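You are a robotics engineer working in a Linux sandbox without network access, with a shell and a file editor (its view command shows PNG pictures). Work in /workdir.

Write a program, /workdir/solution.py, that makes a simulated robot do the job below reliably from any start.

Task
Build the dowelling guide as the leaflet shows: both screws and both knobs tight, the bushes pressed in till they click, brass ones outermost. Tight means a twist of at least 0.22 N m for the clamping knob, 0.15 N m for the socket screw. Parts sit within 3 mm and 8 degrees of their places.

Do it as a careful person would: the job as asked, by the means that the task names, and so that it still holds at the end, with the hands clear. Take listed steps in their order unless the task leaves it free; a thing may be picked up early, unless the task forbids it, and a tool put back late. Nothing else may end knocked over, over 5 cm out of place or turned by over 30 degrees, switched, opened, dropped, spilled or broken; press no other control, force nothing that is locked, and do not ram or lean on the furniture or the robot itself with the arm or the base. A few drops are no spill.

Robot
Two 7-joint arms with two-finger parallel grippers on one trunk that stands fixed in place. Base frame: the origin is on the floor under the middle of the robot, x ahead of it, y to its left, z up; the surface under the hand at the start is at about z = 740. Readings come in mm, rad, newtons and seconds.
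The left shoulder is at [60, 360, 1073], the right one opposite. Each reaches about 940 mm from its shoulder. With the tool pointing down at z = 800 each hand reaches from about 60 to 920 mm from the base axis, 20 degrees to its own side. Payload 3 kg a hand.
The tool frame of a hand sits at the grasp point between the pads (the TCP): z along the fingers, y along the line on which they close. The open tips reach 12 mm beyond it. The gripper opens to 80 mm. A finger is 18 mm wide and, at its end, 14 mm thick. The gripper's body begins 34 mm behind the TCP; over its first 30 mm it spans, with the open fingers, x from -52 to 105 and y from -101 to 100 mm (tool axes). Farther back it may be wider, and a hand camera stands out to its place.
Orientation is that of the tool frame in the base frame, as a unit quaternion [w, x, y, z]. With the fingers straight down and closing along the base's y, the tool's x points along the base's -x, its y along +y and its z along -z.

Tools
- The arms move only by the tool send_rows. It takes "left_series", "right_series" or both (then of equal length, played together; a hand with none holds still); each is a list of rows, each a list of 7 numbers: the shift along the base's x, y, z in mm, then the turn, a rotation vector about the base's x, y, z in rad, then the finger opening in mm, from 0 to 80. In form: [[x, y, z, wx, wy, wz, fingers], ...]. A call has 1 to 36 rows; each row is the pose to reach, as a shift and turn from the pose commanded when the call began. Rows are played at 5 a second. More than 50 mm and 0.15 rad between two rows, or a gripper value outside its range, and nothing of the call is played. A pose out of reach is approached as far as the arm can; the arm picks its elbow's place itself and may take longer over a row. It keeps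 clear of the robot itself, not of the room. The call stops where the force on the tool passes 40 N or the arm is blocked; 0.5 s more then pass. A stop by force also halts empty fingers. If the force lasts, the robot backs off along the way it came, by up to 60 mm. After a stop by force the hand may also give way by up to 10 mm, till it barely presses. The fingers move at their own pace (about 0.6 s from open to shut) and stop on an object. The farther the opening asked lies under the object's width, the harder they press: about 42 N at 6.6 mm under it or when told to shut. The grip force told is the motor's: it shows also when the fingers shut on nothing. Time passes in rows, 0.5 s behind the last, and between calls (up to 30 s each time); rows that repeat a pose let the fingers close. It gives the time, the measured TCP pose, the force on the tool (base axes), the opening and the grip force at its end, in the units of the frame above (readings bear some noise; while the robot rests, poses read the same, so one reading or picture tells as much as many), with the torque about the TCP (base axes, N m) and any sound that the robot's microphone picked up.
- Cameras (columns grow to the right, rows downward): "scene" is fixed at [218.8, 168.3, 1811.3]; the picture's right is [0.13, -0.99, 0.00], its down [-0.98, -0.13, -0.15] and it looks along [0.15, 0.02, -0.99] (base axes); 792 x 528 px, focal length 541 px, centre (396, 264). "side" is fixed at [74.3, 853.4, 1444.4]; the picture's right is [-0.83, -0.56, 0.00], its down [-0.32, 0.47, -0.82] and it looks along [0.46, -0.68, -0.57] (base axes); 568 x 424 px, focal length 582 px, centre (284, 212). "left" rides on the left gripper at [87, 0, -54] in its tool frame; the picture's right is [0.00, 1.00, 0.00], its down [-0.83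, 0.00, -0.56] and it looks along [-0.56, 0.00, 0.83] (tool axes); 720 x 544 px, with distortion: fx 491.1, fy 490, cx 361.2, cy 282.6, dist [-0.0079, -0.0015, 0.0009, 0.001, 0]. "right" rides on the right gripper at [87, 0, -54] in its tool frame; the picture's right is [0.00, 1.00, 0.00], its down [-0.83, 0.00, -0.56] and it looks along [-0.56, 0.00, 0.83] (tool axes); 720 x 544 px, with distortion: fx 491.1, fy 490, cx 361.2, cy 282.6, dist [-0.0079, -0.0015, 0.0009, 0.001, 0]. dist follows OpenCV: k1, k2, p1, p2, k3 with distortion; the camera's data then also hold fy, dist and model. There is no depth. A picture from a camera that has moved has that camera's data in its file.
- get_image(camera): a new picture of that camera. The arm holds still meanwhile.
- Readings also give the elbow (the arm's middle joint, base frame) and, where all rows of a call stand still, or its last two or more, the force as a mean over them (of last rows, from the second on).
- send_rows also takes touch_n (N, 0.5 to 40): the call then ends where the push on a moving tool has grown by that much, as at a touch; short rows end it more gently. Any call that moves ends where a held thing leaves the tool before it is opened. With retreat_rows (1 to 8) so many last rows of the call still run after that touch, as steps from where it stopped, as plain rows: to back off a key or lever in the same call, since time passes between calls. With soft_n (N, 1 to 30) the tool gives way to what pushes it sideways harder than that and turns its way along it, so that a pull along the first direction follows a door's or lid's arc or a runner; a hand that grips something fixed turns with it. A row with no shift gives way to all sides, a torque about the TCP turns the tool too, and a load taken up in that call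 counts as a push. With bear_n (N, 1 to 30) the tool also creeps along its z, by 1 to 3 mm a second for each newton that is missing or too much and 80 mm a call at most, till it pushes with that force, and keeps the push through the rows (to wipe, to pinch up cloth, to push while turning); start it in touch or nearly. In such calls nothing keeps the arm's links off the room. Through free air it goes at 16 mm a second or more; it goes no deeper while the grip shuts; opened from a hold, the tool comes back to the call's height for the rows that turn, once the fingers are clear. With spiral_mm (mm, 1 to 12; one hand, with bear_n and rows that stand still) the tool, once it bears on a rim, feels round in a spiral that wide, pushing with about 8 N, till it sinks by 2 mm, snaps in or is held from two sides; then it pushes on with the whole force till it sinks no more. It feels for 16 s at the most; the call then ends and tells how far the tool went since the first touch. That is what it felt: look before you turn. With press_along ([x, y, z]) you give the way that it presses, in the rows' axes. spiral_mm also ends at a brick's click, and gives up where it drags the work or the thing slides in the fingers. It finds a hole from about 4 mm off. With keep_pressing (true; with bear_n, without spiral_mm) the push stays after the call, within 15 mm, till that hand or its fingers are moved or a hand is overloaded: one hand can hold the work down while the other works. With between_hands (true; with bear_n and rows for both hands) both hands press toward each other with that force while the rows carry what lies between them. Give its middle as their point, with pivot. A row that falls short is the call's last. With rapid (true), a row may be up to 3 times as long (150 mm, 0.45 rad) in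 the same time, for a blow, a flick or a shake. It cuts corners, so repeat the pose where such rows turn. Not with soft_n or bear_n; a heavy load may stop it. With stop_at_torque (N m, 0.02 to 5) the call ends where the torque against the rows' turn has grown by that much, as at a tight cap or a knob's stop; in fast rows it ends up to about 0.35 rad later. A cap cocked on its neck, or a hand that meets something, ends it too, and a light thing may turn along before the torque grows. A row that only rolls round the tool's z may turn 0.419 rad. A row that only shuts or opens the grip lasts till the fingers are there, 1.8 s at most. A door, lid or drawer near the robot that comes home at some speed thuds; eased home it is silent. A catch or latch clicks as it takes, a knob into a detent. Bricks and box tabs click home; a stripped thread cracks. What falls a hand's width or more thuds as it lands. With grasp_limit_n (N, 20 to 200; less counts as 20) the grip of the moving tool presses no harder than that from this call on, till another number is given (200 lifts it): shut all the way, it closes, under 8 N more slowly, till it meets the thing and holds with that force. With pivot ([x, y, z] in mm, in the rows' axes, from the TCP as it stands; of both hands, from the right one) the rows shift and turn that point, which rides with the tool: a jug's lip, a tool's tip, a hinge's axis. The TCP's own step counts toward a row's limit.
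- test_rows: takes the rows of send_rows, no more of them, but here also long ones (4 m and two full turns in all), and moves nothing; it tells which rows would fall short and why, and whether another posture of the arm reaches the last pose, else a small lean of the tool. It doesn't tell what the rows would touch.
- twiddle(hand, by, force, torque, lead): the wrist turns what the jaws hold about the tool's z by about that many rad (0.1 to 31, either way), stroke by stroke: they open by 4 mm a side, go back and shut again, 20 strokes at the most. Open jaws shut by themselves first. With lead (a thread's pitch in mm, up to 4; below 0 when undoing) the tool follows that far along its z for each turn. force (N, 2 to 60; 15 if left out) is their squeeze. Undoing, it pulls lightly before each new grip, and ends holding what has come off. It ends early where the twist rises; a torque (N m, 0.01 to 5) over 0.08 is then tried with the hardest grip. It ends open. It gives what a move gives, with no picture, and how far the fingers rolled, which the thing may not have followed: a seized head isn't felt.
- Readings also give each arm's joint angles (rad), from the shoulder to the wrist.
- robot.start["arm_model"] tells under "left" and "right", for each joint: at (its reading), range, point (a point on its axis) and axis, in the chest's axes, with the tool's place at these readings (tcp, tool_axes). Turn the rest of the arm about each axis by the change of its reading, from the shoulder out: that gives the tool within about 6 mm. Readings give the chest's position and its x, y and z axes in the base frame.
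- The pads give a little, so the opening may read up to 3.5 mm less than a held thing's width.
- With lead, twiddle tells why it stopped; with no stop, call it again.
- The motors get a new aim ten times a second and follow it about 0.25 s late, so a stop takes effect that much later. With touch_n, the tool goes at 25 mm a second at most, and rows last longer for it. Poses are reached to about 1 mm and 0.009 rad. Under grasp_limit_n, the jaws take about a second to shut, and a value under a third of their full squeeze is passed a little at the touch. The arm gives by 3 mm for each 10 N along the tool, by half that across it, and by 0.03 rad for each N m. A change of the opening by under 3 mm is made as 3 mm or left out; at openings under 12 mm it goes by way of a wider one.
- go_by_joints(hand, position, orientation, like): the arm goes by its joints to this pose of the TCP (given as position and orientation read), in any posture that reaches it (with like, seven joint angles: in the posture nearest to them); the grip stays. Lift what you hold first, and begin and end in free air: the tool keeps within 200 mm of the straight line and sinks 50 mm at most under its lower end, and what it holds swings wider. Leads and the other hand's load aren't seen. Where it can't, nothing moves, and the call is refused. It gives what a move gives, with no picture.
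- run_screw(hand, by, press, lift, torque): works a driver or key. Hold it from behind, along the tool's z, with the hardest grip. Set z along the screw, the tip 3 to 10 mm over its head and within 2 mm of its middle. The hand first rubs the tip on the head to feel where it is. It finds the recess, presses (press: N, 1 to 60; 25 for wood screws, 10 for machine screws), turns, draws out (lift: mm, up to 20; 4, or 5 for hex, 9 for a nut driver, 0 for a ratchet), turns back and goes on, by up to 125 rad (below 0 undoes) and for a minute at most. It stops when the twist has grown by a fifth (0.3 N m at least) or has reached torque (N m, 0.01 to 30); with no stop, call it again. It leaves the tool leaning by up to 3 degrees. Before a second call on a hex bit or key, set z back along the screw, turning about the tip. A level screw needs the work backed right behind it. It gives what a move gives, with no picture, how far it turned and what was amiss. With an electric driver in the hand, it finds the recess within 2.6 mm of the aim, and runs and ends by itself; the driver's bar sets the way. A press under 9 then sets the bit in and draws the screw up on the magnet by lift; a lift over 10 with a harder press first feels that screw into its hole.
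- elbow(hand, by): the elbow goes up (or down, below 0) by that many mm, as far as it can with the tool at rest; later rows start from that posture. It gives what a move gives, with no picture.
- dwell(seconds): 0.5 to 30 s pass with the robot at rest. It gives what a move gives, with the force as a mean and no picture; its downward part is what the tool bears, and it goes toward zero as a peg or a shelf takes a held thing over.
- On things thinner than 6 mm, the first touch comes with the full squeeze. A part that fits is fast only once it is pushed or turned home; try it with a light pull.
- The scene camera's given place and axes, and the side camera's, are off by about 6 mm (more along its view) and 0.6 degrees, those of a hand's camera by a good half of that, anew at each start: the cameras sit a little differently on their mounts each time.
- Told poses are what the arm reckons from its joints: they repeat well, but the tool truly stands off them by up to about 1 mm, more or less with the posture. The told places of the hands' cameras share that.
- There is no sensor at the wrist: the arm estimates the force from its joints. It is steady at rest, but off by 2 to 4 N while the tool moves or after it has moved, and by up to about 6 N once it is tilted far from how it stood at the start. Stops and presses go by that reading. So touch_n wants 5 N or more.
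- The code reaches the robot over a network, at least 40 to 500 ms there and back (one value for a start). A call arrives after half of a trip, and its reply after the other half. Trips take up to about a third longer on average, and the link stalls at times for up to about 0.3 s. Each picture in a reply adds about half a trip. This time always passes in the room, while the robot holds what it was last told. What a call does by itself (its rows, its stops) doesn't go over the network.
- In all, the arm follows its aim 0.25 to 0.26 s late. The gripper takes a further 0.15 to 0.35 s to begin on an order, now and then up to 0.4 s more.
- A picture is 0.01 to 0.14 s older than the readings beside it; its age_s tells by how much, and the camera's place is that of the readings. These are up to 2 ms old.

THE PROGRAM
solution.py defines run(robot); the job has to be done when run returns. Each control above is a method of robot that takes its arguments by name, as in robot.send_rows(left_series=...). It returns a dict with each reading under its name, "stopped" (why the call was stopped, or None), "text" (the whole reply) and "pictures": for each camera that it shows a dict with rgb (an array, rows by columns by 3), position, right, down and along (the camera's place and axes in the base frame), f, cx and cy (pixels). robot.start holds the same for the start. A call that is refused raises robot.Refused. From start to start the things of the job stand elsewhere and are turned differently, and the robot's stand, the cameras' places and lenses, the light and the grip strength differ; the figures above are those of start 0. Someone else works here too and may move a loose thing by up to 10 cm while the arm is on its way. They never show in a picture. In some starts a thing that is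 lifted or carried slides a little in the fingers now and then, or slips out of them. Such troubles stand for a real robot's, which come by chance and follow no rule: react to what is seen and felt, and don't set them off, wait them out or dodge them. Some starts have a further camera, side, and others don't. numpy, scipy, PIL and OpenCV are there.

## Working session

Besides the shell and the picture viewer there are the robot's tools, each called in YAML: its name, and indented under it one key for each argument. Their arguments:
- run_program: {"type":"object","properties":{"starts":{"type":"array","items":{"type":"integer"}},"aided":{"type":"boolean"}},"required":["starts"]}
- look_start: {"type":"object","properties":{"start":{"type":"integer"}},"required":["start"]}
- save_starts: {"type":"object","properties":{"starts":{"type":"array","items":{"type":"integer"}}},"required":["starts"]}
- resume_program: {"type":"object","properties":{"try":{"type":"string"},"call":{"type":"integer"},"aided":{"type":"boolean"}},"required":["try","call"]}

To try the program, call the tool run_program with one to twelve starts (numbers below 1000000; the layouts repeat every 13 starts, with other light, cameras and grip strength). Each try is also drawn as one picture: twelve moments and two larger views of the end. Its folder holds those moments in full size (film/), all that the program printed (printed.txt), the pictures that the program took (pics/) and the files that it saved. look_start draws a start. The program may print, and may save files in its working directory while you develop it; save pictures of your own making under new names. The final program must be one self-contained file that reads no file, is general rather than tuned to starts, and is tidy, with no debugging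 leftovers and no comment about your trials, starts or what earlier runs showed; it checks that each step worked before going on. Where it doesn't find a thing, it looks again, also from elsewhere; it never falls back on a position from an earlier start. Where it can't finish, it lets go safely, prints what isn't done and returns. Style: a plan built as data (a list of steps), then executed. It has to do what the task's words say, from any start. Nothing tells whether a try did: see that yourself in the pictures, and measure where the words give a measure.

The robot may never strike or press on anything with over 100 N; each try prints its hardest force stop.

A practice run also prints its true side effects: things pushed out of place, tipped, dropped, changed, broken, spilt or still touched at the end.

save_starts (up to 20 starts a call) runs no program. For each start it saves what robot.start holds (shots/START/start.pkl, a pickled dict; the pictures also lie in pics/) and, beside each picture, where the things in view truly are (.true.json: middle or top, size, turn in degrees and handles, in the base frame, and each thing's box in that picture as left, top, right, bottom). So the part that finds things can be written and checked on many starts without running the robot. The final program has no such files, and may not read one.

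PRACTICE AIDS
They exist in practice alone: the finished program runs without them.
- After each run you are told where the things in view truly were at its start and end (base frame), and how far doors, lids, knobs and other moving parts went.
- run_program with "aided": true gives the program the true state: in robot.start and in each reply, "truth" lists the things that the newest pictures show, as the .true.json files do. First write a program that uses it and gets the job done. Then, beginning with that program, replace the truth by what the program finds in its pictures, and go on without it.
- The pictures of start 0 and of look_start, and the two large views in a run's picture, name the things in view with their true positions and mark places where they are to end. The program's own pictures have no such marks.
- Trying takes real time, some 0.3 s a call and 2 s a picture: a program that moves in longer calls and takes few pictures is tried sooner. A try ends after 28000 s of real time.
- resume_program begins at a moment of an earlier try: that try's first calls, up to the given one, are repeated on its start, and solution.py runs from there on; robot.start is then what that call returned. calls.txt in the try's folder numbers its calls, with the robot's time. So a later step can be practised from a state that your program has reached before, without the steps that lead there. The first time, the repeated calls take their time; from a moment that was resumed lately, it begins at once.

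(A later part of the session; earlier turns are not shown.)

```bash
cd /workdir; cat src/e_kinds.py src/f_world.py src/g_find.py
```

```text
# ---------------------------------------------------------------- the things of the job

TABLE = 740.0


@dataclass(frozen=True)
class Paint:
    """A colour as View.tints tells it."""
    red: float
    yellow: float
    spread: float
    darkest: float = -9.0
    brightest: float = 9.0

    def match(self, tints):
        off = np.hypot(tints[..., 0] - self.red, 0.6 * (tints[..., 1] - self.yellow)) / self.spread
        within = np.minimum(tints[..., 2] - self.darkest, self.brightest - tints[..., 2])
        return np.exp(-0.5 * off ** 2) * np.clip(0.5 + within / 0.5, 0, 1)


@dataclass(frozen=True)
class Spot:
    """What gives a thing away from above: a patch of its colour at a height over the ground, maybe only as a bump."""
    width: float
    length: float
    height: float = 10
    bump: bool = False


@dataclass(frozen=True)
class Grip:
    """A stretch from level low to level high that is `width` wide between two faces `span` long (0: it is round).
    The jaws may close from any of the sides (degrees about the thing's axis), or along the axis if there are
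    none, and at any of the slides along the thing's length."""
    width: float
    low: float
    high: float
    sides: tuple = tuple(range(0, 360, 15))
    span: float = 0.0
    slides: tuple = (0,)


@dataclass(frozen=True, eq=False)
class Kind:
    """A shape stands on its origin, its long side along y. `clarity` is the share of its edges that pictures
    usually show. It looks the same after `period` degrees (0: it is round) and, if it `flips`, upside down.
    On level ground it rests at one of the tilts; if it `tumbles`, it may lean on an edge at any."""
    name: str
    shape: Shape
    clarity: float
    paint: Paint
    spots: list
    count: int = 1
    period: float = 180
    flips: bool = False
    tilts: tuple = (0,)
    tumbles: bool = False
    grips: tuple = ()

    @property
    def all_tilts(self):
        return np.arange(0, 91 if self.flips else 181, 15) if self.tumbles else self.tilts

    def likenesses(self):
        """The turns that leave it looking the same."""
        ends = [Pose()] + [Pose(2 * self.shape.middle, turn(Y, 180))] * self.flips
        return [Pose(R=turn(Z, spin)) @ end for end in ends for spin in np.arange(0, 360, self.period or 15)]


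PLY, BIRCH, WOOD = Paint(0, 0, 0.035), Paint(0, 0, 0.08, -0.9), Paint(0.115, 0.105, 0.045)
METAL, CHROME = Paint(-0.07, -0.19, 0.05, -0.9), Paint(-0.07, -0.18, 0.055, -1.2)
CHARCOAL, BLACK = Paint(-0.07, -0.19, 0.08, -1.9, -0.55), Paint(-0.01, -0.07, 0.14, brightest=-0.85)
BLUE, RED, YELLOW = Paint(-0.82, -0.81, 0.3), Paint(0.7, 0.18, 0.2), Paint(0.16, 0.7, 0.17)


def bush(name, bore, paint):
    shape = Shape(1.5, Prism(circle(7), 0, 10, [circle(bore)], 0.8), Prism(circle(9.9), 10, 19.8, [circle(bore)], 0.8))
    return Kind(name, shape, 0.76, paint, [Spot(20, 20, 16)], count=2, period=0, tilts=(0, 180), tumbles=True,
                grips=(Grip(19.8, 10.5, 19.3), Grip(14, 0.5, 9.5)))


BOARD = Kind("work board", Shape(8, Prism(oblong(370, 500), 0, 3), Prism(oblong(330, 490), 3, 12)),
             0.8, PLY, [Spot(330, 490)])
BASE = Kind("base", Shape(3, Prism(oblong(92, 216), 0, 23, [circle(4.2, 28, y) for y in (-46, 46)]),
                          Prism(oblong(92, 216), 23, 26, [oblong(23, 141, 28)]),
                          *(Prism(circle(4, -20, y), 26, 72, rounding=1) for y in (-86, 86))),
            0.78, WOOD, [Spot(92, 216, 24)], period=360)
STAND = Kind("stand", Shape(3, Prism(oblong(48, 168), 0, 22, [circle(4.4, 0, -68.5), circle(4.4, 0, -23.5), circle(3.7, 0, 65)])),
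             0.75, WOOD, [Spot(48, 168, 24)], period=360)
REST = Kind("washer rest", Shape(3, Prism(oblong(32, 100), 0, 4), Prism(oblong(12, 100), 4, 14)),
            0.65, WOOD, [Spot(32, 100)])
PLATE = Kind("guide plate", Shape(3, Prism(oblong(40, 208), 0, 10, [circle(7.1, 0, y) for y in (-54, -18, 18, 54)]
                                           + [circle(4.3, 0, y) for y in (-86, 86)])),
             0.85, BLUE, [Spot(40, 208)], grips=(Grip(40, 0, 10, (0, 180), 20, (0, -36, 36)),))
BAR = Kind("stop bar", Shape(3, Prism(oblong(22, 140), 0, 18, [circle(4.4, 0, y) for y in (-46, 46)], 0.4)),
           0.7, METAL, [Spot(22, 140, 16)], flips=True, tilts=(0, 90),
           grips=(Grip(22, 0, 18, (0, 180), 20, tuple(range(-60, 61, 15))),))
KEY = Kind("hex key", Shape(2, Prism(circle(3.2, lobes=0.25), 0, 90), Prism(rounded(16, 56, 5.2), 90, 112, rounding=5.2)),
           0.78, RED, [Spot(16, 56, 90), Spot(16, 56)], tilts=(0, 87), grips=(Grip(16, 95, 107, (0, 180), 20), Grip(6.4, 55, 85)))
KNOB = Kind("knob", Shape(2, Prism(circle(9.1), 0, 13, [circle(4)], 0.5), Prism(circle(17.7, lobes=2.95), 13, 26, (), 1.5)),
            0.78, CHARCOAL, [Spot(36, 36, 24)], count=2, period=60, tilts=(0, 180), tumbles=True,
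            grips=(Grip(37.6, 14, 25, tuple(range(30, 360, 60)), 18), Grip(18.2, 0.5, 12.5)))
SCREW = Kind("socket screw", Shape(1.5, Prism(circle(4), 0, 24, (), 2.1), Prism(circle(6.5), 24, 32, [circle(3.2)], 0.5)),
             0.7, BLACK, [Spot(10, 32, 6)], count=2, period=0, tilts=(84,), tumbles=True,
             grips=(Grip(13, 24.5, 31.5), Grip(8, 1, 23), Grip(32, 0, 32, (), 7)))
WASHER = Kind("washer", Shape(1.5, Prism(circle(12), 0, 2, [circle(4.4)], 0.3)),
              0.82, METAL, [Spot(24, 24, 3)], count=2, period=0, flips=True, tumbles=True, grips=(Grip(24, 0, 2),))
SPACER = Kind("spacer", Shape(2, Prism(oblong(30, 30), 0, 22, [circle(4.4)], 0.3)),
              0.86, BIRCH, [Spot(33, 33, 22, bump=True)], count=2, period=90, flips=True, tumbles=True,
              grips=(Grip(30, 0, 22, (0, 90, 180, 270), 30),))
BRASS, STEEL = bush("brass bush", 4, YELLOW), bush("steel bush", 5, CHROME)
KINDS = (BOARD, BASE, STAND, REST, PLATE, BAR, KEY, KNOB, BRASS, WASHER, STEEL, SCREW, SPACER)


@dataclass(eq=False)
class Thing:
    kind: Kind
    pose: Pose
    seated: bool = False

    @property
    def shape(self):
        return self.kind.shape

    @property
    def middle(self):
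        return self.pose(self.shape.middle)


# ---------------------------------------------------------------- the work place

SCAN_FOCAL = 420.0  # px, of the pictures as redrawn for stereo


class Relief:
    """The height of everything on the table, in cells of 1 mm."""
    CORNER, SIZE = np.array([60, -620]), (860, 1240)

    def __init__(self, heights=None):
        self.heights = np.full(self.SIZE, TABLE, np.float32) if heights is None else heights.copy()
        self.swollen = {0: self.heights}

    @classmethod
    def cells(cls, points):
        return tuple(np.clip(points[..., k] - cls.CORNER[k] + 0.5, 0, cls.SIZE[k] - 1).astype(np.intp) for k in (0, 1))

    @classmethod
    def ground_plan(cls, step=1):
        return lattice(np.arange(0, cls.SIZE[0], step), np.arange(0, cls.SIZE[1], step)) + cls.CORNER.astype(float)

    def add(self, points):
        np.maximum.at(self.heights, self.cells(points), points[:, 2].astype(np.float32))

    def at(self, points, margin=1):
        """The greatest height within the margin of each point."""
        if margin not in self.swollen:
            self.swollen[margin] = cv2.dilate(self.heights, disc(margin))
        return self.swollen[margin][self.cells(points)]

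    def gap(self, points, margin):
        return (points[..., 2] - self.at(points, margin)).min(-1)


def disc(radius):
    offsets = np.arange(-int(radius + 0.5), int(radius + 0.5) + 1)
    return (np.linalg.norm(lattice(offsets, offsets), axis=2) <= radius + 0.5).astype(np.uint8)


def stereo(a, b):
    """Points on the surfaces that two views, side by side, both show."""
    right = unit(b.pose.p - a.pose.p)
    if right @ a.pose.R[:, 0] < 0:
        return stereo(b, a)
    down = unit(np.cross(a.pose.axis, right))
    pixels = lattice(np.arange(a.width), np.arange(a.width))[..., ::-1]
    rays = (pixels - a.width / 2) / SCAN_FOCAL @ (right, down) + np.cross(right, down)
    least, span, textures, seen = 24, 96, [], []
    for view in (a, b):
        points = view.pose.p + 400 * rays
        level = np.log(view.colours(view.project(points)) + 12)
        level = np.pad(level - cv2.GaussianBlur(level, (0, 0), 6), ((0, 0), (least + span, 0), (0, 0)))
        textures.append(np.clip(128 + 400 * level, 0, 255).astype(np.uint8))
        seen.append(view.sees(points, 2))
    matcher = cv2.StereoSGBM_create(least, span, 5, P1=600, P2=2400, disp12MaxDiff=1, uniquenessRatio=12,
                                    speckleWindowSize=120, speckleRange=1, mode=cv2.STEREO_SGBM_MODE_SGBM_3WAY)
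    parallax = matcher.compute(*textures)[:, least + span:] / 16
    column = np.round(pixels[..., 0] - parallax).astype(int)
    good = (parallax > least + 1) & seen[0] & (column >= 0) & seen[1][pixels[..., 1], np.clip(column, 0, a.width - 1)]
    return a.pose.p + rays[good] * (SCAN_FOCAL * np.linalg.norm(b.pose.p - a.pose.p) / parallax[good, None])


def consensus(clouds):
    """The heights on which most of the clouds of points agree, specks left out."""
    layers = np.full((len(clouds), Relief.SIZE[0] // 2, Relief.SIZE[1] // 2), np.nan, np.float32)
    for layer, points in zip(layers, clouds):
        points = points[(points[:, 2] > TABLE - 12) & (points[:, 2] < TABLE + 330)]
        np.fmax.at(layer, tuple(cell // 2 for cell in Relief.cells(points)), points[:, 2].astype(np.float32))
    middle = np.maximum(np.isfinite(layers).sum(0) - 1, 0) // 2
    heights = np.nan_to_num(np.take_along_axis(np.sort(layers, 0), middle[None], 0)[0], nan=TABLE)
    return cv2.morphologyEx(cv2.medianBlur(heights, 3), cv2.MORPH_OPEN, disc(2)).repeat(2, 0).repeat(2, 1)


def leaning_sheets(points):
    """The heights of the flat sheets that stand leaning away from the robot, such as the leaflets."""
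    plan, random, heights = Relief.ground_plan(), np.random.default_rng(0), Relief().heights
    left = points[points[:, 2] > TABLE + 50][::10]
    while len(left) > 2000:
        corners = left[random.integers(len(left), size=(400, 3))]
        normals = unit(np.cross(corners[:, 1] - corners[:, 0], corners[:, 2] - corners[:, 0]))
        on = max((np.abs((left - p) @ n) < 3 for p, n in zip(corners[:, 0], normals) if abs(n[0]) > 0.75 and n[0] * n[2] < -0.25),
                 key=np.sum, default=np.zeros(1))
        if on.sum() < 2000:
            break
        middle, normal = left[on].mean(0), np.linalg.eigh(np.cov(left[on].T))[1][:, 0]
        density = ndimage.uniform_filter(np.bincount(Relief.cells(left[on])[1], minlength=Relief.SIZE[1]) * 1.0, 30)
        stretches = ndimage.label(density > 0.2 * density.max())[0]
        span = ndimage.binary_dilation(stretches == stretches[density.argmax()], iterations=8)
        heights = np.maximum(heights, span * np.minimum(middle[2] - (plan - middle[:2]) @ normal[:2] / normal[2], TABLE + 330))
        left = left[~span[Relief.cells(left)[1]]]
    return heights.astype(np.float32)


class World:
    """The things of the job as last seen, and the clutter round them."""

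    def __init__(self):
        self.things, self.lost = [], []
        self.clutter = Relief().heights

    def all(self, kind):
        return [thing for thing in self.things if thing.kind is kind]

    def the(self, kind):
        return self.all(kind)[0]

    def loose(self, kind):
        return [thing for thing in self.all(kind) if not thing.seated]

    def missing(self):
        return [kind for kind in KINDS if len(self.all(kind)) < kind.count]

    def beside(self, *things):
        return [other for other in self.things if other not in things and other.kind is not BOARD]

    def relief(self, *without):
        relief = Relief(self.clutter)
        for thing in self.things:
            if thing not in without:
                relief.add(thing.pose(thing.shape.skin))
        return relief

    def ground(self):
        """The relief of all that a loose part may rest on."""
        return self.relief(*(thing for thing in self.things if thing.kind.grips and not thing.seated))

    def vacant(self, kind, pose):
        points = pose(kind.shape.sample) + 2 * Z
        return all(other.shape.contains(other.pose.inv()(points)).mean() < 0.2
                   and np.linalg.norm(other.middle - pose(kind.shape.middle)) > 7 for other in self.beside())

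    def lose(self, thing):
        self.things.remove(thing)
        self.lost.append(thing)

    def add(self, kind, pose):
        thing = next((thing for thing in self.lost if thing.kind is kind), Thing(kind, pose))
        self.lost = [other for other in self.lost if other is not thing]
        self.update(thing, pose)
        self.things.append(thing)

    def update(self, thing, pose):
        """What is seated goes with the base."""
        if thing.kind is BASE:
            for rider in self.things:
                if rider.seated:
                    rider.pose = pose @ thing.pose.inv() @ rider.pose
        thing.pose = pose


# ---------------------------------------------------------------- finding things

SURE, LIKELY, DOUBTFUL = 0.8, 0.65, 0.3     # merits: to find a thing, to see a known one again, to look closer


def merit(kind, pose, views, others):
    """How well edges and colour bear out that the thing is there: about 1 if it is."""
    points, matches = pose(kind.shape.sample), []
    for view in views:
        showing = ~kind.shape.hides(kind.shape.sample, pose.inv()(view.pose.p)) & shown(points, view, others)
        if showing.any():
            matches.extend(kind.paint.match(view.tints(points[showing])))
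    return agreement(kind.shape, pose, views, others) / kind.clarity * min(1, sum(matches) / (0.35 * len(matches) + 1))


def facing(views, point, most=4):
    """Some of the views that show the point, from directions as different as can be."""
    left = sorted((view for view in views if view.sees(point[None], 20)[0]), key=lambda view: view.depth(point))
    chosen = left[:1]
    while len(chosen) < min(most, len(left)):
        chosen.append(max(left, key=lambda view: min(angle(view.pose.p - point, other.pose.p - point) for other in chosen)))
    return chosen


def attitudes(kind, tilt, yaw):
    """The ways that a thing may be turned at this tilt. A long one is known to lie at about the yaw."""
    step = min(15.0, 230 / kind.shape.radius)
    if kind.shape.radius > 40:
        yaws, spins = [yaw + flip + off for flip in (0, 180) for off in np.arange(-5, 5.1, step)], [0]
    else:
        yaws = np.linspace(0, 360, 1 + int(360 / step * np.sin(np.radians(tilt))), endpoint=False)
        spins = np.arange(0, kind.period, step) if kind.period else [0]
    return [turn(Z, yaw) @ turn(Y, tilt) @ turn(Z, spin) for yaw in yaws for spin in spins]


def likeliest(finds):
    return max(finds, key=lambda find: find[0], default=(0.0, None))


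def settle(kind, pose, views, ground, others):
    """Fit a thing to the views, flat on the ground if that does about as well. Tells the merit and the pose."""
    lean = 12 if kind.tumbles else 2 if kind.grips else 0.01
    pose = fit(kind.shape, pose, views, (3, 3, 2 if kind.grips else 0.01, lean, lean, 10), (6, 4, 3, 2), others)
    worth = merit(kind, pose, views, others)
    if kind.grips and min(pose.tilt, 180 - pose.tilt) < 12 and worth > DOUBTFUL:
        flat = pose.turned(swing(pose.axis, Z * np.sign(pose.axis[2])), pose(kind.shape.middle))
        drop = ground.gap(flat(kind.shape.sample), 1)
        if abs(drop) < 5:
            flat = fit(kind.shape, flat.shifted(-drop * Z), views, (2, 2, 0.01, 0.01, 0.01, 5), (5, 3, 2), others)
            if (flat_worth := merit(kind, flat, views, others)) > worth - 0.07:
                return flat_worth + 0.02, flat
    return worth, pose


def search(kind, place, yaw, tilts, views, ground, others):
    """The best pose, and its merit, for a thing whose spot lies within about 10 mm of the place."""
    shape = kind.shape
    views = facing(views, place)
    if len(views) < 2:
        return 0.0, None
    around = ground.at(place + np.pad(lattice(*[np.linspace(-25, 25, 7)] * 2), ((0, 0), (0, 0), (0, 1))))
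    levels = np.arange(around.min(), around.max() + 1.6, 3)[:12] if kind.grips else [np.median(around)]
    if kind is KEY:
        levels = np.r_[levels, TABLE + 14]
    shifts = lattice(np.arange(-10, 11, 2), np.arange(-10, 11, 2), np.subtract(levels, levels[0])).reshape(-1, 3)
    anchor = 104 * Z if kind is KEY else shape.middle
    maps, guesses = [EdgeMap(view, place, shape.radius + np.linalg.norm(anchor - shape.middle) + 20) for view in views], []
    for R in (R for tilt in tilts for R in attitudes(kind, tilt, yaw)):
        pose = Pose((*(place - R @ anchor)[:2], levels[0] - (shape.sample @ R[2]).min()), R)
        total, count = np.zeros(len(shifts)), 10
        for view, edges in zip(views, maps):
            _, pixels, normals = outline(shape, pose, view)
            total += edges.total(pixels, normals, view.project(pose(anchor) + shifts) - view.project(pose(anchor)))
            count += len(pixels)
        guesses.append((total.max() / count, pose.shifted(shifts[total.argmax()])))
    return likeliest(settle(kind, pose, views, ground, others) for _, pose in sorted(guesses, key=lambda guess: -guess[0])[:3])


def peaks(share, weight, width, length, most):
    """Where a map (cells of 2 mm) shows a patch of this size: how clearly, the cell, and the patch's yaw."""
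    border = 4 + 0.1 * width
    ticks = np.arange(-int(np.hypot(width, length) / 4 + border), int(np.hypot(width, length) / 4 + border) + 1) * 2.0
    yaws, responses = np.arange(0, 180, max(4, 400 // length) if length > width else 180), []
    for yaw in yaws:
        x, y = np.moveaxis(np.abs(lattice(ticks, ticks) @ turn(Z, yaw)[:2, :2]), -1, 0)
        outside = np.maximum(x - width / 2, y - length / 2) if length > width else np.hypot(x, y) - width / 2
        core, ring = outside <= 0, (outside > 2) * (outside <= 2 + border) * np.where(x < width / 2, length / width, 1)
        responses.append(cv2.filter2D(share.astype(np.float32), -1, core / core.sum() - ring / ring.sum()))
    best, found = np.max(responses, 0) * weight, []
    while len(found) < most and best.max() > 0.08:
        cell = np.unravel_index(best.argmax(), best.shape)
        found.append((best[cell], cell, yaws[np.argmax([response[cell] for response in responses])]))
        cv2.circle(best, cell[::-1], int(4 + length / 5), 0, -1)
    return found


class Survey:
    """Brings the world up to date from pairs of views that cover the work place."""

    def __init__(self, world, centre, pairs):
        self.world, self.centre, self.views = world, centre, [view for pair in pairs for view in pair]
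        self.plan = Relief.ground_plan(2)
        clouds = [stereo(*pair) for pair in pairs]
        self.scan, points = consensus(clouds), np.vstack(clouds)
        self.sheets = leaning_sheets(points[np.abs(Relief(self.scan).at(points, 0) - points[:, 2]) < 12])

    def run(self):
        """Keep what is still there, and search for the rest. Tells the doubtful finds, likeliest first."""
        world = self.world
        world.clutter = self.sheets
        for thing in list(world.things):
            if not thing.seated and merit(thing.kind, thing.pose, facing(self.views, thing.middle), world.beside(thing)) < SURE:
                world.lose(thing)
        for kind in world.missing():
            self.find(kind, False)
        doubts = [doubt for kind in world.missing() for doubt in self.find(kind, True)]
        self.mark_clutter()
        return [Thing(kind, pose) for _, kind, pose in sorted(doubts, key=lambda doubt: -doubt[0])]

    def mark_clutter(self):
        """Clutter is what the scan shows beyond the known things and the fringes that stereo gives them."""
        self.world.clutter = self.sheets
        known = self.world.relief().heights
        blobs = ndimage.label(self.scan > cv2.dilate(known, disc(6)) + 9)[0]
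        real = np.unique(blobs[self.scan > cv2.dilate(known, disc(24)) + 9])
        self.world.clutter = np.maximum(self.sheets, self.scan * np.isin(blobs, real))

    def painted(self, paint, surface, where):
        """For these cells of the surface: the share of the views that show the colour there."""
        points, total, count = np.dstack([self.plan, surface])[where], np.zeros(where.sum()), np.full(where.sum(), 0.3)
        for view in self.views:
            seen = np.flatnonzero(view.sees(points))
            for part in np.array_split(seen, 1 + len(seen) // 30000) if len(seen) else ():
                total[part] += paint.match(view.tints(points[part]))
            count[seen] += 1
        share = np.zeros(where.shape)
        share[where] = total / count
        return share

    def hints(self, kind, spot, ground, thorough):
        """Places and yaws where the thing may be: patches of its colour, and bumps that nothing explains."""
        floor, tops = ground.at(self.plan), self.world.relief().at(self.plan, 3)
        off = np.abs(self.plan - self.centre[:2])
        near = (off < (340, 420)).all(-1) & (self.sheets[::2, ::2] <= TABLE)
        weight = near * (tops < floor + 8) * np.where((off < (240, 280)).all(-1), 1, 0.6)
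        bumps = np.clip((self.scan[::2, ::2] - tops - 3) / 10, 0, 1)
        share = self.painted(kind.paint, floor + spot.height, near)
        found = peaks(share * (bumps if spot.bump else 1), weight, spot.width, spot.length, kind.count + 3)
        if thorough and kind.tumbles:
            found[1:1] = peaks(bumps * (0.3 + share), weight, 1.3 * kind.shape.radius, 1.3 * kind.shape.radius, 3)
        places = [(self.centre, 0)] * (kind is BOARD)
        for _, cell, yaw in found:
            if all(np.linalg.norm(self.plan[cell] - place[:2]) > 7 for place, _ in places):
                places.append((np.r_[self.plan[cell], floor[cell] + spot.height], yaw))
        return places

    def find(self, kind, thorough):
        """Add the things of a kind that are clearly seen. Tells the doubtful finds with their merits."""
        world, ground, doubts = self.world, self.world.ground(), []
        for place, yaw in (hint for spot in kind.spots for hint in self.hints(kind, spot, ground, thorough)):
            worth, pose = search(kind, place, yaw, kind.all_tilts if thorough else kind.tilts, self.views, ground, world.beside())
            if worth > SURE and world.vacant(kind, pose):
                world.add(kind, pose)
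            elif worth > DOUBTFUL:
                doubts.append((worth, kind, pose))
            if kind not in world.missing():
                return []
        return doubts
```

```bash
cd /workdir; cat src/h_hand.py src/i_grasp.py
```

```text
# ---------------------------------------------------------------- hands

DOWN = np.diag([-1.0, 1.0, -1.0])   # fingers down, camera on the robot's side
TIP, PAD, PALM = 12.0, -6.5, -34.5  # along the tool's z: the finger tips, the pads' rear edge, the gripper's body


class Trouble(Exception):
    """A step did not go as planned."""


def upright(yaw):
    return turn(Z, yaw) @ DOWN


def backed(pose, distance):
    return pose.shifted(-distance * pose.axis)


def viewpoint(target, distance, yaw, lean):
    """The tool pose from which the hand camera shows the target a little above its picture's middle."""
    R = turn(Z, yaw) @ turn(Y, lean) @ DOWN
    return Pose(target - R @ CAMERA(distance * unit([0, -0.1, 1])), R)


class Hand:
    """One arm with its gripper and camera. `load` is the thing that it holds, `grasp` its pose in the tool frame."""

    def __init__(self, robot, readings, name):
        self.robot, self.readings, self.name = robot, readings, name
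        self.side = 1 if name == "left" else -1
        self.shoulder = np.add(readings["chest position"], robot.start["arm_model"][name]["point"][0])
        self.mount, self.bias, self.white = np.zeros(6), np.zeros(3), np.array([0.11, 0.23])
        self.opening = min(self.width, 80.0)
        self.load, self.grasp, self.load_width = None, None, 0.0
        self.clicks = 0
        self.home = Pose((360, 470 * self.side, 1000), DOWN)

    @property
    def pose(self):
        w, x, y, z = self.readings[self.name + "_orientation"]
        return Pose(self.readings[self.name + "_position"] + self.bias, Rotation.from_quat([x, y, z, w]).as_matrix())

    @property
    def width(self):
        return float(self.readings[self.name + "_grip_width"])

    @property
    def twist(self):
        return float(self.readings[self.name + "_torque"][2])

    def mid_yaw(self, p):
        """The yaw at which the last joint stands in the middle of its range."""
        return heading(p - self.shoulder) - 45 * self.side

    def yaw(self, pose):
        R, middle = pose.R @ DOWN, self.mid_yaw(pose.p)
        return middle + wrap(heading((R[0, 0] + R[1, 1], R[1, 0] - R[0, 1])) - middle)

    def effort(self, pose):
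        """A cost for how near the pose is to the arm's limits."""
        reach = np.linalg.norm(pose.p - 210 * pose.axis - self.shoulder)
        wound = abs(self.yaw(pose) - self.mid_yaw(pose.p))
        return np.inf if reach > 760 or wound > 148 else 0.02 * max(0, reach - 520) + 4 * (wound / 148) ** 4

    def between(self, a, b, step):
        """Poses from a to b, turning the way that the wrist allows."""
        lean_a, lean_b = (rotvec(swing(-Z, pose.axis)) for pose in (a, b))
        yaw_a, yaw_b = self.yaw(a), self.yaw(b)
        if np.linalg.norm(rotvec(b.R @ a.R.T)) < 0.3:
            yaw_b = yaw_a + wrap(yaw_b - yaw_a)
        sweep = np.linalg.norm(lean_b - lean_a) + abs(np.radians(yaw_b - yaw_a))
        count = max(1, int(np.ceil(max(np.linalg.norm(b.p - a.p) / step, sweep / 0.135))))
        return [Pose(a.p + t * (b.p - a.p), rot(lean_a + t * (lean_b - lean_a)) @ upright(yaw_a + t * (yaw_b - yaw_a)))
                for t in np.arange(1, count + 1) / count]

    def rows(self, poses):
        now = self.pose
        return [[float(v) for v in (*(pose.p - now.p), *rotvec(pose.R @ now.R.T), self.opening)] for pose in poses]

    def call(self, control, **arguments):
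        """Use a control of the robot; what the hand holds goes along."""
        reply = getattr(self.robot, control)(**arguments)
        self.readings.update(reply)
        self.clicks += any(sound in reply["text"] for sound in ("snap", "click"))
        if self.load:
            self.load.pose = self.pose @ self.grasp
            if self.width < 0.5 * self.load_width:
                lost, self.load = self.load, None
                raise Trouble(f"the {lost.kind.name} slipped out of the {self.name} hand")
        return reply

    def play(self, poses, **options):
        """Send the poses as rows. Tells why they ended early, if they did."""
        while poses:
            reply = self.call("send_rows", **{self.name + "_series": self.rows(poses[:36])}, **options)
            poses = poses[36:]
            if reply["stopped"] or "out of reach" in reply["text"]:
                return reply["stopped"] or "out of reach"
        return None

    def go(self, *legs):
        """Move through free air. Each leg is a pose and the length of the rows towards it."""
        goal = legs[-1][0]
        for _ in range(2):
            starts = [self.pose] + [pose for pose, _ in legs]
            stop = self.play([pose for start, leg in zip(starts, legs) for pose in self.between(start, *leg)] + [goal])
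            if stop:
                break
            if np.linalg.norm(self.pose.p - goal.p) < 2 and np.linalg.norm(rotvec(self.pose.R @ goal.R.T)) < 0.02:
                return
            legs = [(goal, 8)]
        raise Trouble(f"the {self.name} hand did not get to its place: {stop or 'it stays off its aim'}")

    def feel(self, goal, force=7, step=5):
        """Move slowly to the goal, or till something pushes back twice. Tells whether something did."""
        for _ in range(2):
            if not self.play(self.between(self.pose, goal, step) + [goal], touch_n=force):
                return False
        return True

    def fingers(self, opening):
        self.opening = float(np.clip(opening, 0, 80))
        self.play([self.pose])

    def look(self):
        return View(self.robot.get_image(camera=self.name)["pictures"][self.name], self)


# ---------------------------------------------------------------- choosing how to hold things

BODY = np.array([((-25, -101, -46), (25, 101, PALM)), ((-32, -103, -110), (32, 103, -46)), ((-53, -18, -86), (-28, 18, -44)),
                 ((30, -17, -72), (106, 17, -41)), ((-52, -52, -250), (52, 52, -110))], float)     # boxes in the tool frame


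def finger_boxes(width, opening):
    """The room that the fingers pass through between that width and that opening."""
    return np.array([np.sort([(-half, side * width / 2, rear), (half, side * (opening / 2 + thickness), front)], axis=0)
                     for side in (1, -1)
                     for half, thickness, rear, front in ((9, 14, -8, TIP), (9.7, 19, -20, -8), (10.5, 26, PALM, -20))])


def box_skins(boxes, spacing):
    """Points on the boxes' sides and front faces."""
    skins = []
    for low, high in boxes:
        points = lattice(*(np.linspace(a, b, 2 + int((b - a) / step)) for a, b, step in zip(low, high, spacing))).reshape(-1, 3)
        skins.append(points[(points[:, :2] == low[:2]).any(1) | (points == high).any(1)])
    return np.vstack(skins)


def box_distance(points, boxes):
    beyond = np.maximum(boxes[:, None, 0] - points, points - boxes[:, None, 1])
    return float(np.linalg.norm(np.maximum(beyond, 0), axis=2).min())


BODY_SKIN = box_skins(BODY, (10, 10, 22))


@cache
def finger_skin(width, opening):
    return box_skins(finger_boxes(width, opening), (3.1, 3.1, 6.5))


def has_room(relief, R, places, width, opening, margin, sparse=1):
    """For each of the TCP's places: whether the hand stays clear of the relief."""
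    fingers, body = (places[..., None, :] + skin[::sparse] @ R.T for skin in (finger_skin(width, opening), BODY_SKIN))
    return (relief.gap(fingers, margin) > 0.6) & (relief.gap(body, margin + 4) > 1.5 * margin)


def roomiest(relief, tool, width, extra=0):
    """How far the fingers can open round a thing of that width, and a cost for how tight that is."""
    for cost, play, margin in ((0, 12, 4), (3, 8, 2.5), (7, 5, 1.5)):
        if has_room(relief, tool.R, tool.p, width, width + play + extra, margin):
            return cost, width + play + extra
    return np.inf, None


@dataclass(frozen=True, eq=False)
class Holds:
    """The ways to take a grip from one direction: the tool's rotation, and its places with their costs, in the
    frame of the grip, whose x is the line on which the jaws close."""
    grip: Grip
    frames: list
    R: np.ndarray
    places: np.ndarray
    costs: np.ndarray


@cache
def holds(kind):
    found = []
    for grip in kind.grips:
        middle = (grip.low + grip.high) / 2 * Z
        turns = [turn(Z, side) for side in grip.sides] or [turn(Y, 90), turn(Y, -90)]
        frames = [Pose(middle + slide * Y, R) for slide in sorted(grip.slides, key=abs) for R in turns]
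        height = grip.high - grip.low if grip.sides else grip.span
        patch = lattice([0], np.linspace(-0.5, 0.5, 9) * grip.span, np.linspace(-0.5, 0.5, 21) * height).reshape(-1, 3)
        for swivel in np.arange(0, 360, 7.5):
            R = turn(X, swivel) @ np.column_stack([Y, X, -Z])
            touch, skin = patch @ R, frames[0].inv()(kind.shape.skin[::3]) @ R
            wide = skin[np.abs(skin[:, 1]) > grip.width / 2 + 1]
            places, costs = [], []
            for u, depth in lattice(np.arange(-12.5, 13, 2.5), np.arange(1.3, 25)).reshape(-1, 2):
                v = TIP - depth - touch[:, 2].min()
                x, z = touch[:, 0] + u, touch[:, 2] + v
                on = (np.abs(x) <= 9) & (z >= PAD) & (z <= TIP)
                if (on.mean() >= 0.2 and not ((np.abs(wide[:, 0] + u) < 10.8) & (wide[:, 2] + v < TIP + 1.5)).any()
                        and not ((np.abs(skin[:, 0] + u) < 30) & (skin[:, 2] + v < PALM + 4)).any()):
                    bite, spare = TIP - z[on].mean(), skin[:, 2].max() + v - TIP
                    places.append(-R @ (u, 0, v))
                    costs.append(8 * (1 - on.mean()) + 0.4 * abs(x[on].mean()) + 0.1 * abs(u)
                                 + 1.5 * max(0, 5 - bite) + 0.1 * abs(bite - 8) + 0.8 * max(0, 3 - spare))
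            if places:
                order = np.argsort(costs)
                found.append(Holds(grip, frames, R, np.array(places)[order], np.array(costs)[order]))
    return found


@dataclass
class Move:
    """A hand's pose for taking or putting a thing, its opening there, and a cost for how awkward that is.
    `held` is the tool's pose in the thing's frame while the fingers are shut on it, `width` apart."""
    cost: float = np.inf
    hand: Hand = None
    tool: Pose = None
    held: Pose = None
    opening: float = None
    width: float = None


def cheapest(moves):
    return min(moves, key=lambda move: move.cost, default=Move())


def picking(relief, hands, thing, wanted, onward, shunned, bound):
    """The best way to take a thing with a wanted tool rotation (in the thing's frame) at a cost under the bound.
    onward(hand, tool in the thing's frame, width) is the cost of going on from there."""
    options, best, known, least = [], Move(bound), {}, 0
    for group in holds(thing.kind):
        for frame in group.frames:
            local = frame.R @ group.R
            if not wanted(local) or (thing.pose.R @ local)[2, 2] > -0.5:
                continue
            for skew in (0, -8, 8, -16, 16):
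                tool = Pose(thing.pose(frame.p), thing.pose.R @ local @ turn(X, skew))
                lean = 180 - tool.tilt
                cost = 0.15 * lean + 0.35 * abs(skew) + 0.1 * abs(frame.p[1]) + 6 * sum(angle(tool.R[:, 1], y) < 20 for y in shunned)
                options += [(cost + hand.effort(tool), hand, group, frame, tool, skew) for hand in hands if lean < 48]
    for cost, hand, group, frame, tool, skew in sorted(options, key=lambda option: option[0] + option[2].costs[0]):
        if cost + group.costs[0] + least >= best.cost:
            break
        width, extra = group.grip.width, abs(skew) // 2
        places = tool.p + group.places @ group.R @ tool.R.T
        for k in np.flatnonzero(has_room(relief, tool.R, places, width, width + 5 + extra, 1.5, sparse=7)):
            if cost + group.costs[k] + least >= best.cost:
                break
            tightness, opening = roomiest(relief, Pose(places[k], tool.R), width, extra)
            if cost + group.costs[k] + tightness + least < best.cost:
                key, held = (hand, group, k, frame.p[1]), frame @ Pose(group.places[k], group.R)
                if key not in known:
                    known[key] = onward(hand, held, width)
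                total = cost + group.costs[k] + tightness + known[key]
                if total < best.cost:
                    best, least = Move(total, hand, Pose(places[k], tool.R), held, opening, width), min(known.values())
    return best


def putting(relief, hand, goals, held, width, most_lean):
    """The best of the goals for a thing in whose frame the tool stands at `held`."""
    tools = [(0.3 * (180 - tool.tilt) + hand.effort(tool), tool) for tool in (goal @ held for goal in goals)
             if 180 - tool.tilt <= most_lean]
    best = Move()
    for cost, tool in sorted(tools, key=lambda entry: entry[0]):
        if cost < best.cost:
            tightness, opening = roomiest(relief, tool, width)
            best = cheapest([best, Move(cost + tightness, hand, tool, held, opening, width)])
    return best


def hands_apart(given, given_width, taken, taken_width):
    """Whether two hands, at these poses, can come to a thing and leave it without touching each other."""
    fingers, boxes = finger_skin(taken_width, taken_width + 10), finger_boxes(given_width, given_width + 10)
    if box_distance((given.inv() @ taken)(fingers[::9]), boxes) < 2:
        return False
    for come, leave in ((0, 0), (15, 0), (0, 15), (40, 0), (0, 40), (80, 0), (0, 80)):
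        local = backed(given, leave).inv() @ backed(taken, come)
        if (box_distance(local(fingers), boxes) < 2 or box_distance(local(fingers[::3]), BODY) < 6
                or box_distance(local(BODY_SKIN), np.vstack([boxes, BODY])) < 8):
            return False
    return True


def meeting(giver, taker, given, taken):
    """A cost and a pose in the air for a thing that passes between two hands, whose poses in its frame are told."""
    place, spread, options = np.array([440.0, 0, 950]), angle(given.axis, taken.axis) / 2, [(np.inf, None)]
    for swivel in (0, -18, 18, -32, 32):
        across = turn(Z, swivel) @ Y * np.sin(np.radians(spread)) * giver.side
        down = -Z * np.cos(np.radians(spread))
        start = swing(given.axis, down - across)
        rolls = [turn(down - across, roll) @ start for roll in range(0, 360, 10)]
        for R in (R for R in rolls if angle(R @ taken.axis, down + across) < 12):
            pose = Pose(place - R @ (given.p + taken.p) / 2, R)
            options.append((0.1 * abs(swivel) + giver.effort(pose @ given) + taker.effort(pose @ taken), pose))
    return min(options, key=lambda option: option[0])


def passing(giver, given, width, takes):
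    """The first of the other hand's takes that can be done, with its pose in the air."""
    for take in takes:
        if angle(given.axis, take.held.axis) > 72 and hands_apart(given, width, take.held, take.width):
            cost, air = meeting(giver, take.hand, given, take.held)
            if air:
                return replace(take, cost=take.cost + cost, tool=air @ take.held)
    return Move()


def straight_takes(relief, hand, kind, goals):
    """The ways for a hand to hold a thing along its axis such that it can put it at one of the goals."""
    takes = []
    for group in holds(kind):
        if abs(group.R[2, 2]) > 0.999 and group.grip.sides:
            for place, cost in zip(group.places, group.costs):
                tool, width = Pose(place, group.R), group.grip.width
                if abs(place[1]) < 1 and putting(relief, hand, goals, group.frames[0] @ tool, width, 2).tool:
                    takes += [Move(cost + 0.1 * abs(frame.p[1]), hand, None, frame @ tool, width + 10, width)
                              for frame in group.frames[::1 if kind.period else 2]]
    return sorted(takes, key=lambda take: take.cost)


def tip_presses(hands, spot):
    """Costs, hands and poses in which the lowest part of the shut finger tips is at the spot."""
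    presses, leans = [], [np.eye(3)] + [turn(turn(Z, way) @ X, lean) for lean in (12, 26) for way in range(0, 360, 45)]
    for R in (upright(yaw) @ lean for yaw in range(0, 360, 15) for lean in leans):
        ticks = [[-half * np.sign(rise)] if abs(rise) > 0.02 else [0, -0.6 * half, 0.6 * half] for rise, half in zip(R[2], (8, 13))]
        for x, y in lattice(*ticks).reshape(-1, 2):
            tool = Pose(spot - R @ (x, y, TIP), R)
            presses += [(0.3 * (180 - tool.tilt) + 0.3 * np.hypot(x, y) + hand.effort(tool), hand, tool) for hand in hands]
    return sorted((press for press in presses if press[0] < np.inf), key=lambda press: press[0])


def drags(fixed, relief, hands, thing):
    """Ways to slide a thing along with the finger tips on its top: a cost, the hand, its first pose and the shift.
    The thing keeps off the fixed relief, the hand off the whole one."""
    skin, steps = thing.pose(thing.shape.skin), np.arange(0, 101, 4)
    tops = skin[skin[:, 2] > skin[:, 2].max() - 0.8]
    presses = cache(lambda *spot: [press for press in tip_presses(hands, spot) if has_room(relief, press[2].R, press[2].p, 0, 0, 2.5)])
    for way in (turn(Z, yaw) @ X for yaw in range(0, 360, 10)):
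        gaps = np.array([np.percentile(skin[::5, 2] - fixed.at(skin[::5] + step * way, 1), 1) for step in steps])
        free = steps[np.logical_and.accumulate((gaps > min(gaps[:2].max(), 0) - 1.5) & (gaps < max(gaps[0], 0) + 2))]
        spot = np.round(tops[tops @ way > (tops @ way).max() - 24].mean(0))
        for length in (length for length in (free.max(initial=0), 0.55 * free.max(initial=0)) if length > 12):
            for cost, hand, tool in presses(*spot):
                if has_room(relief, tool.R, tool.p + np.linspace(0, length, 12)[:, None] * way, 0, 0, 2.5).all():
                    yield cost + 0.05 * length, hand, tool, length * way
                    break
```

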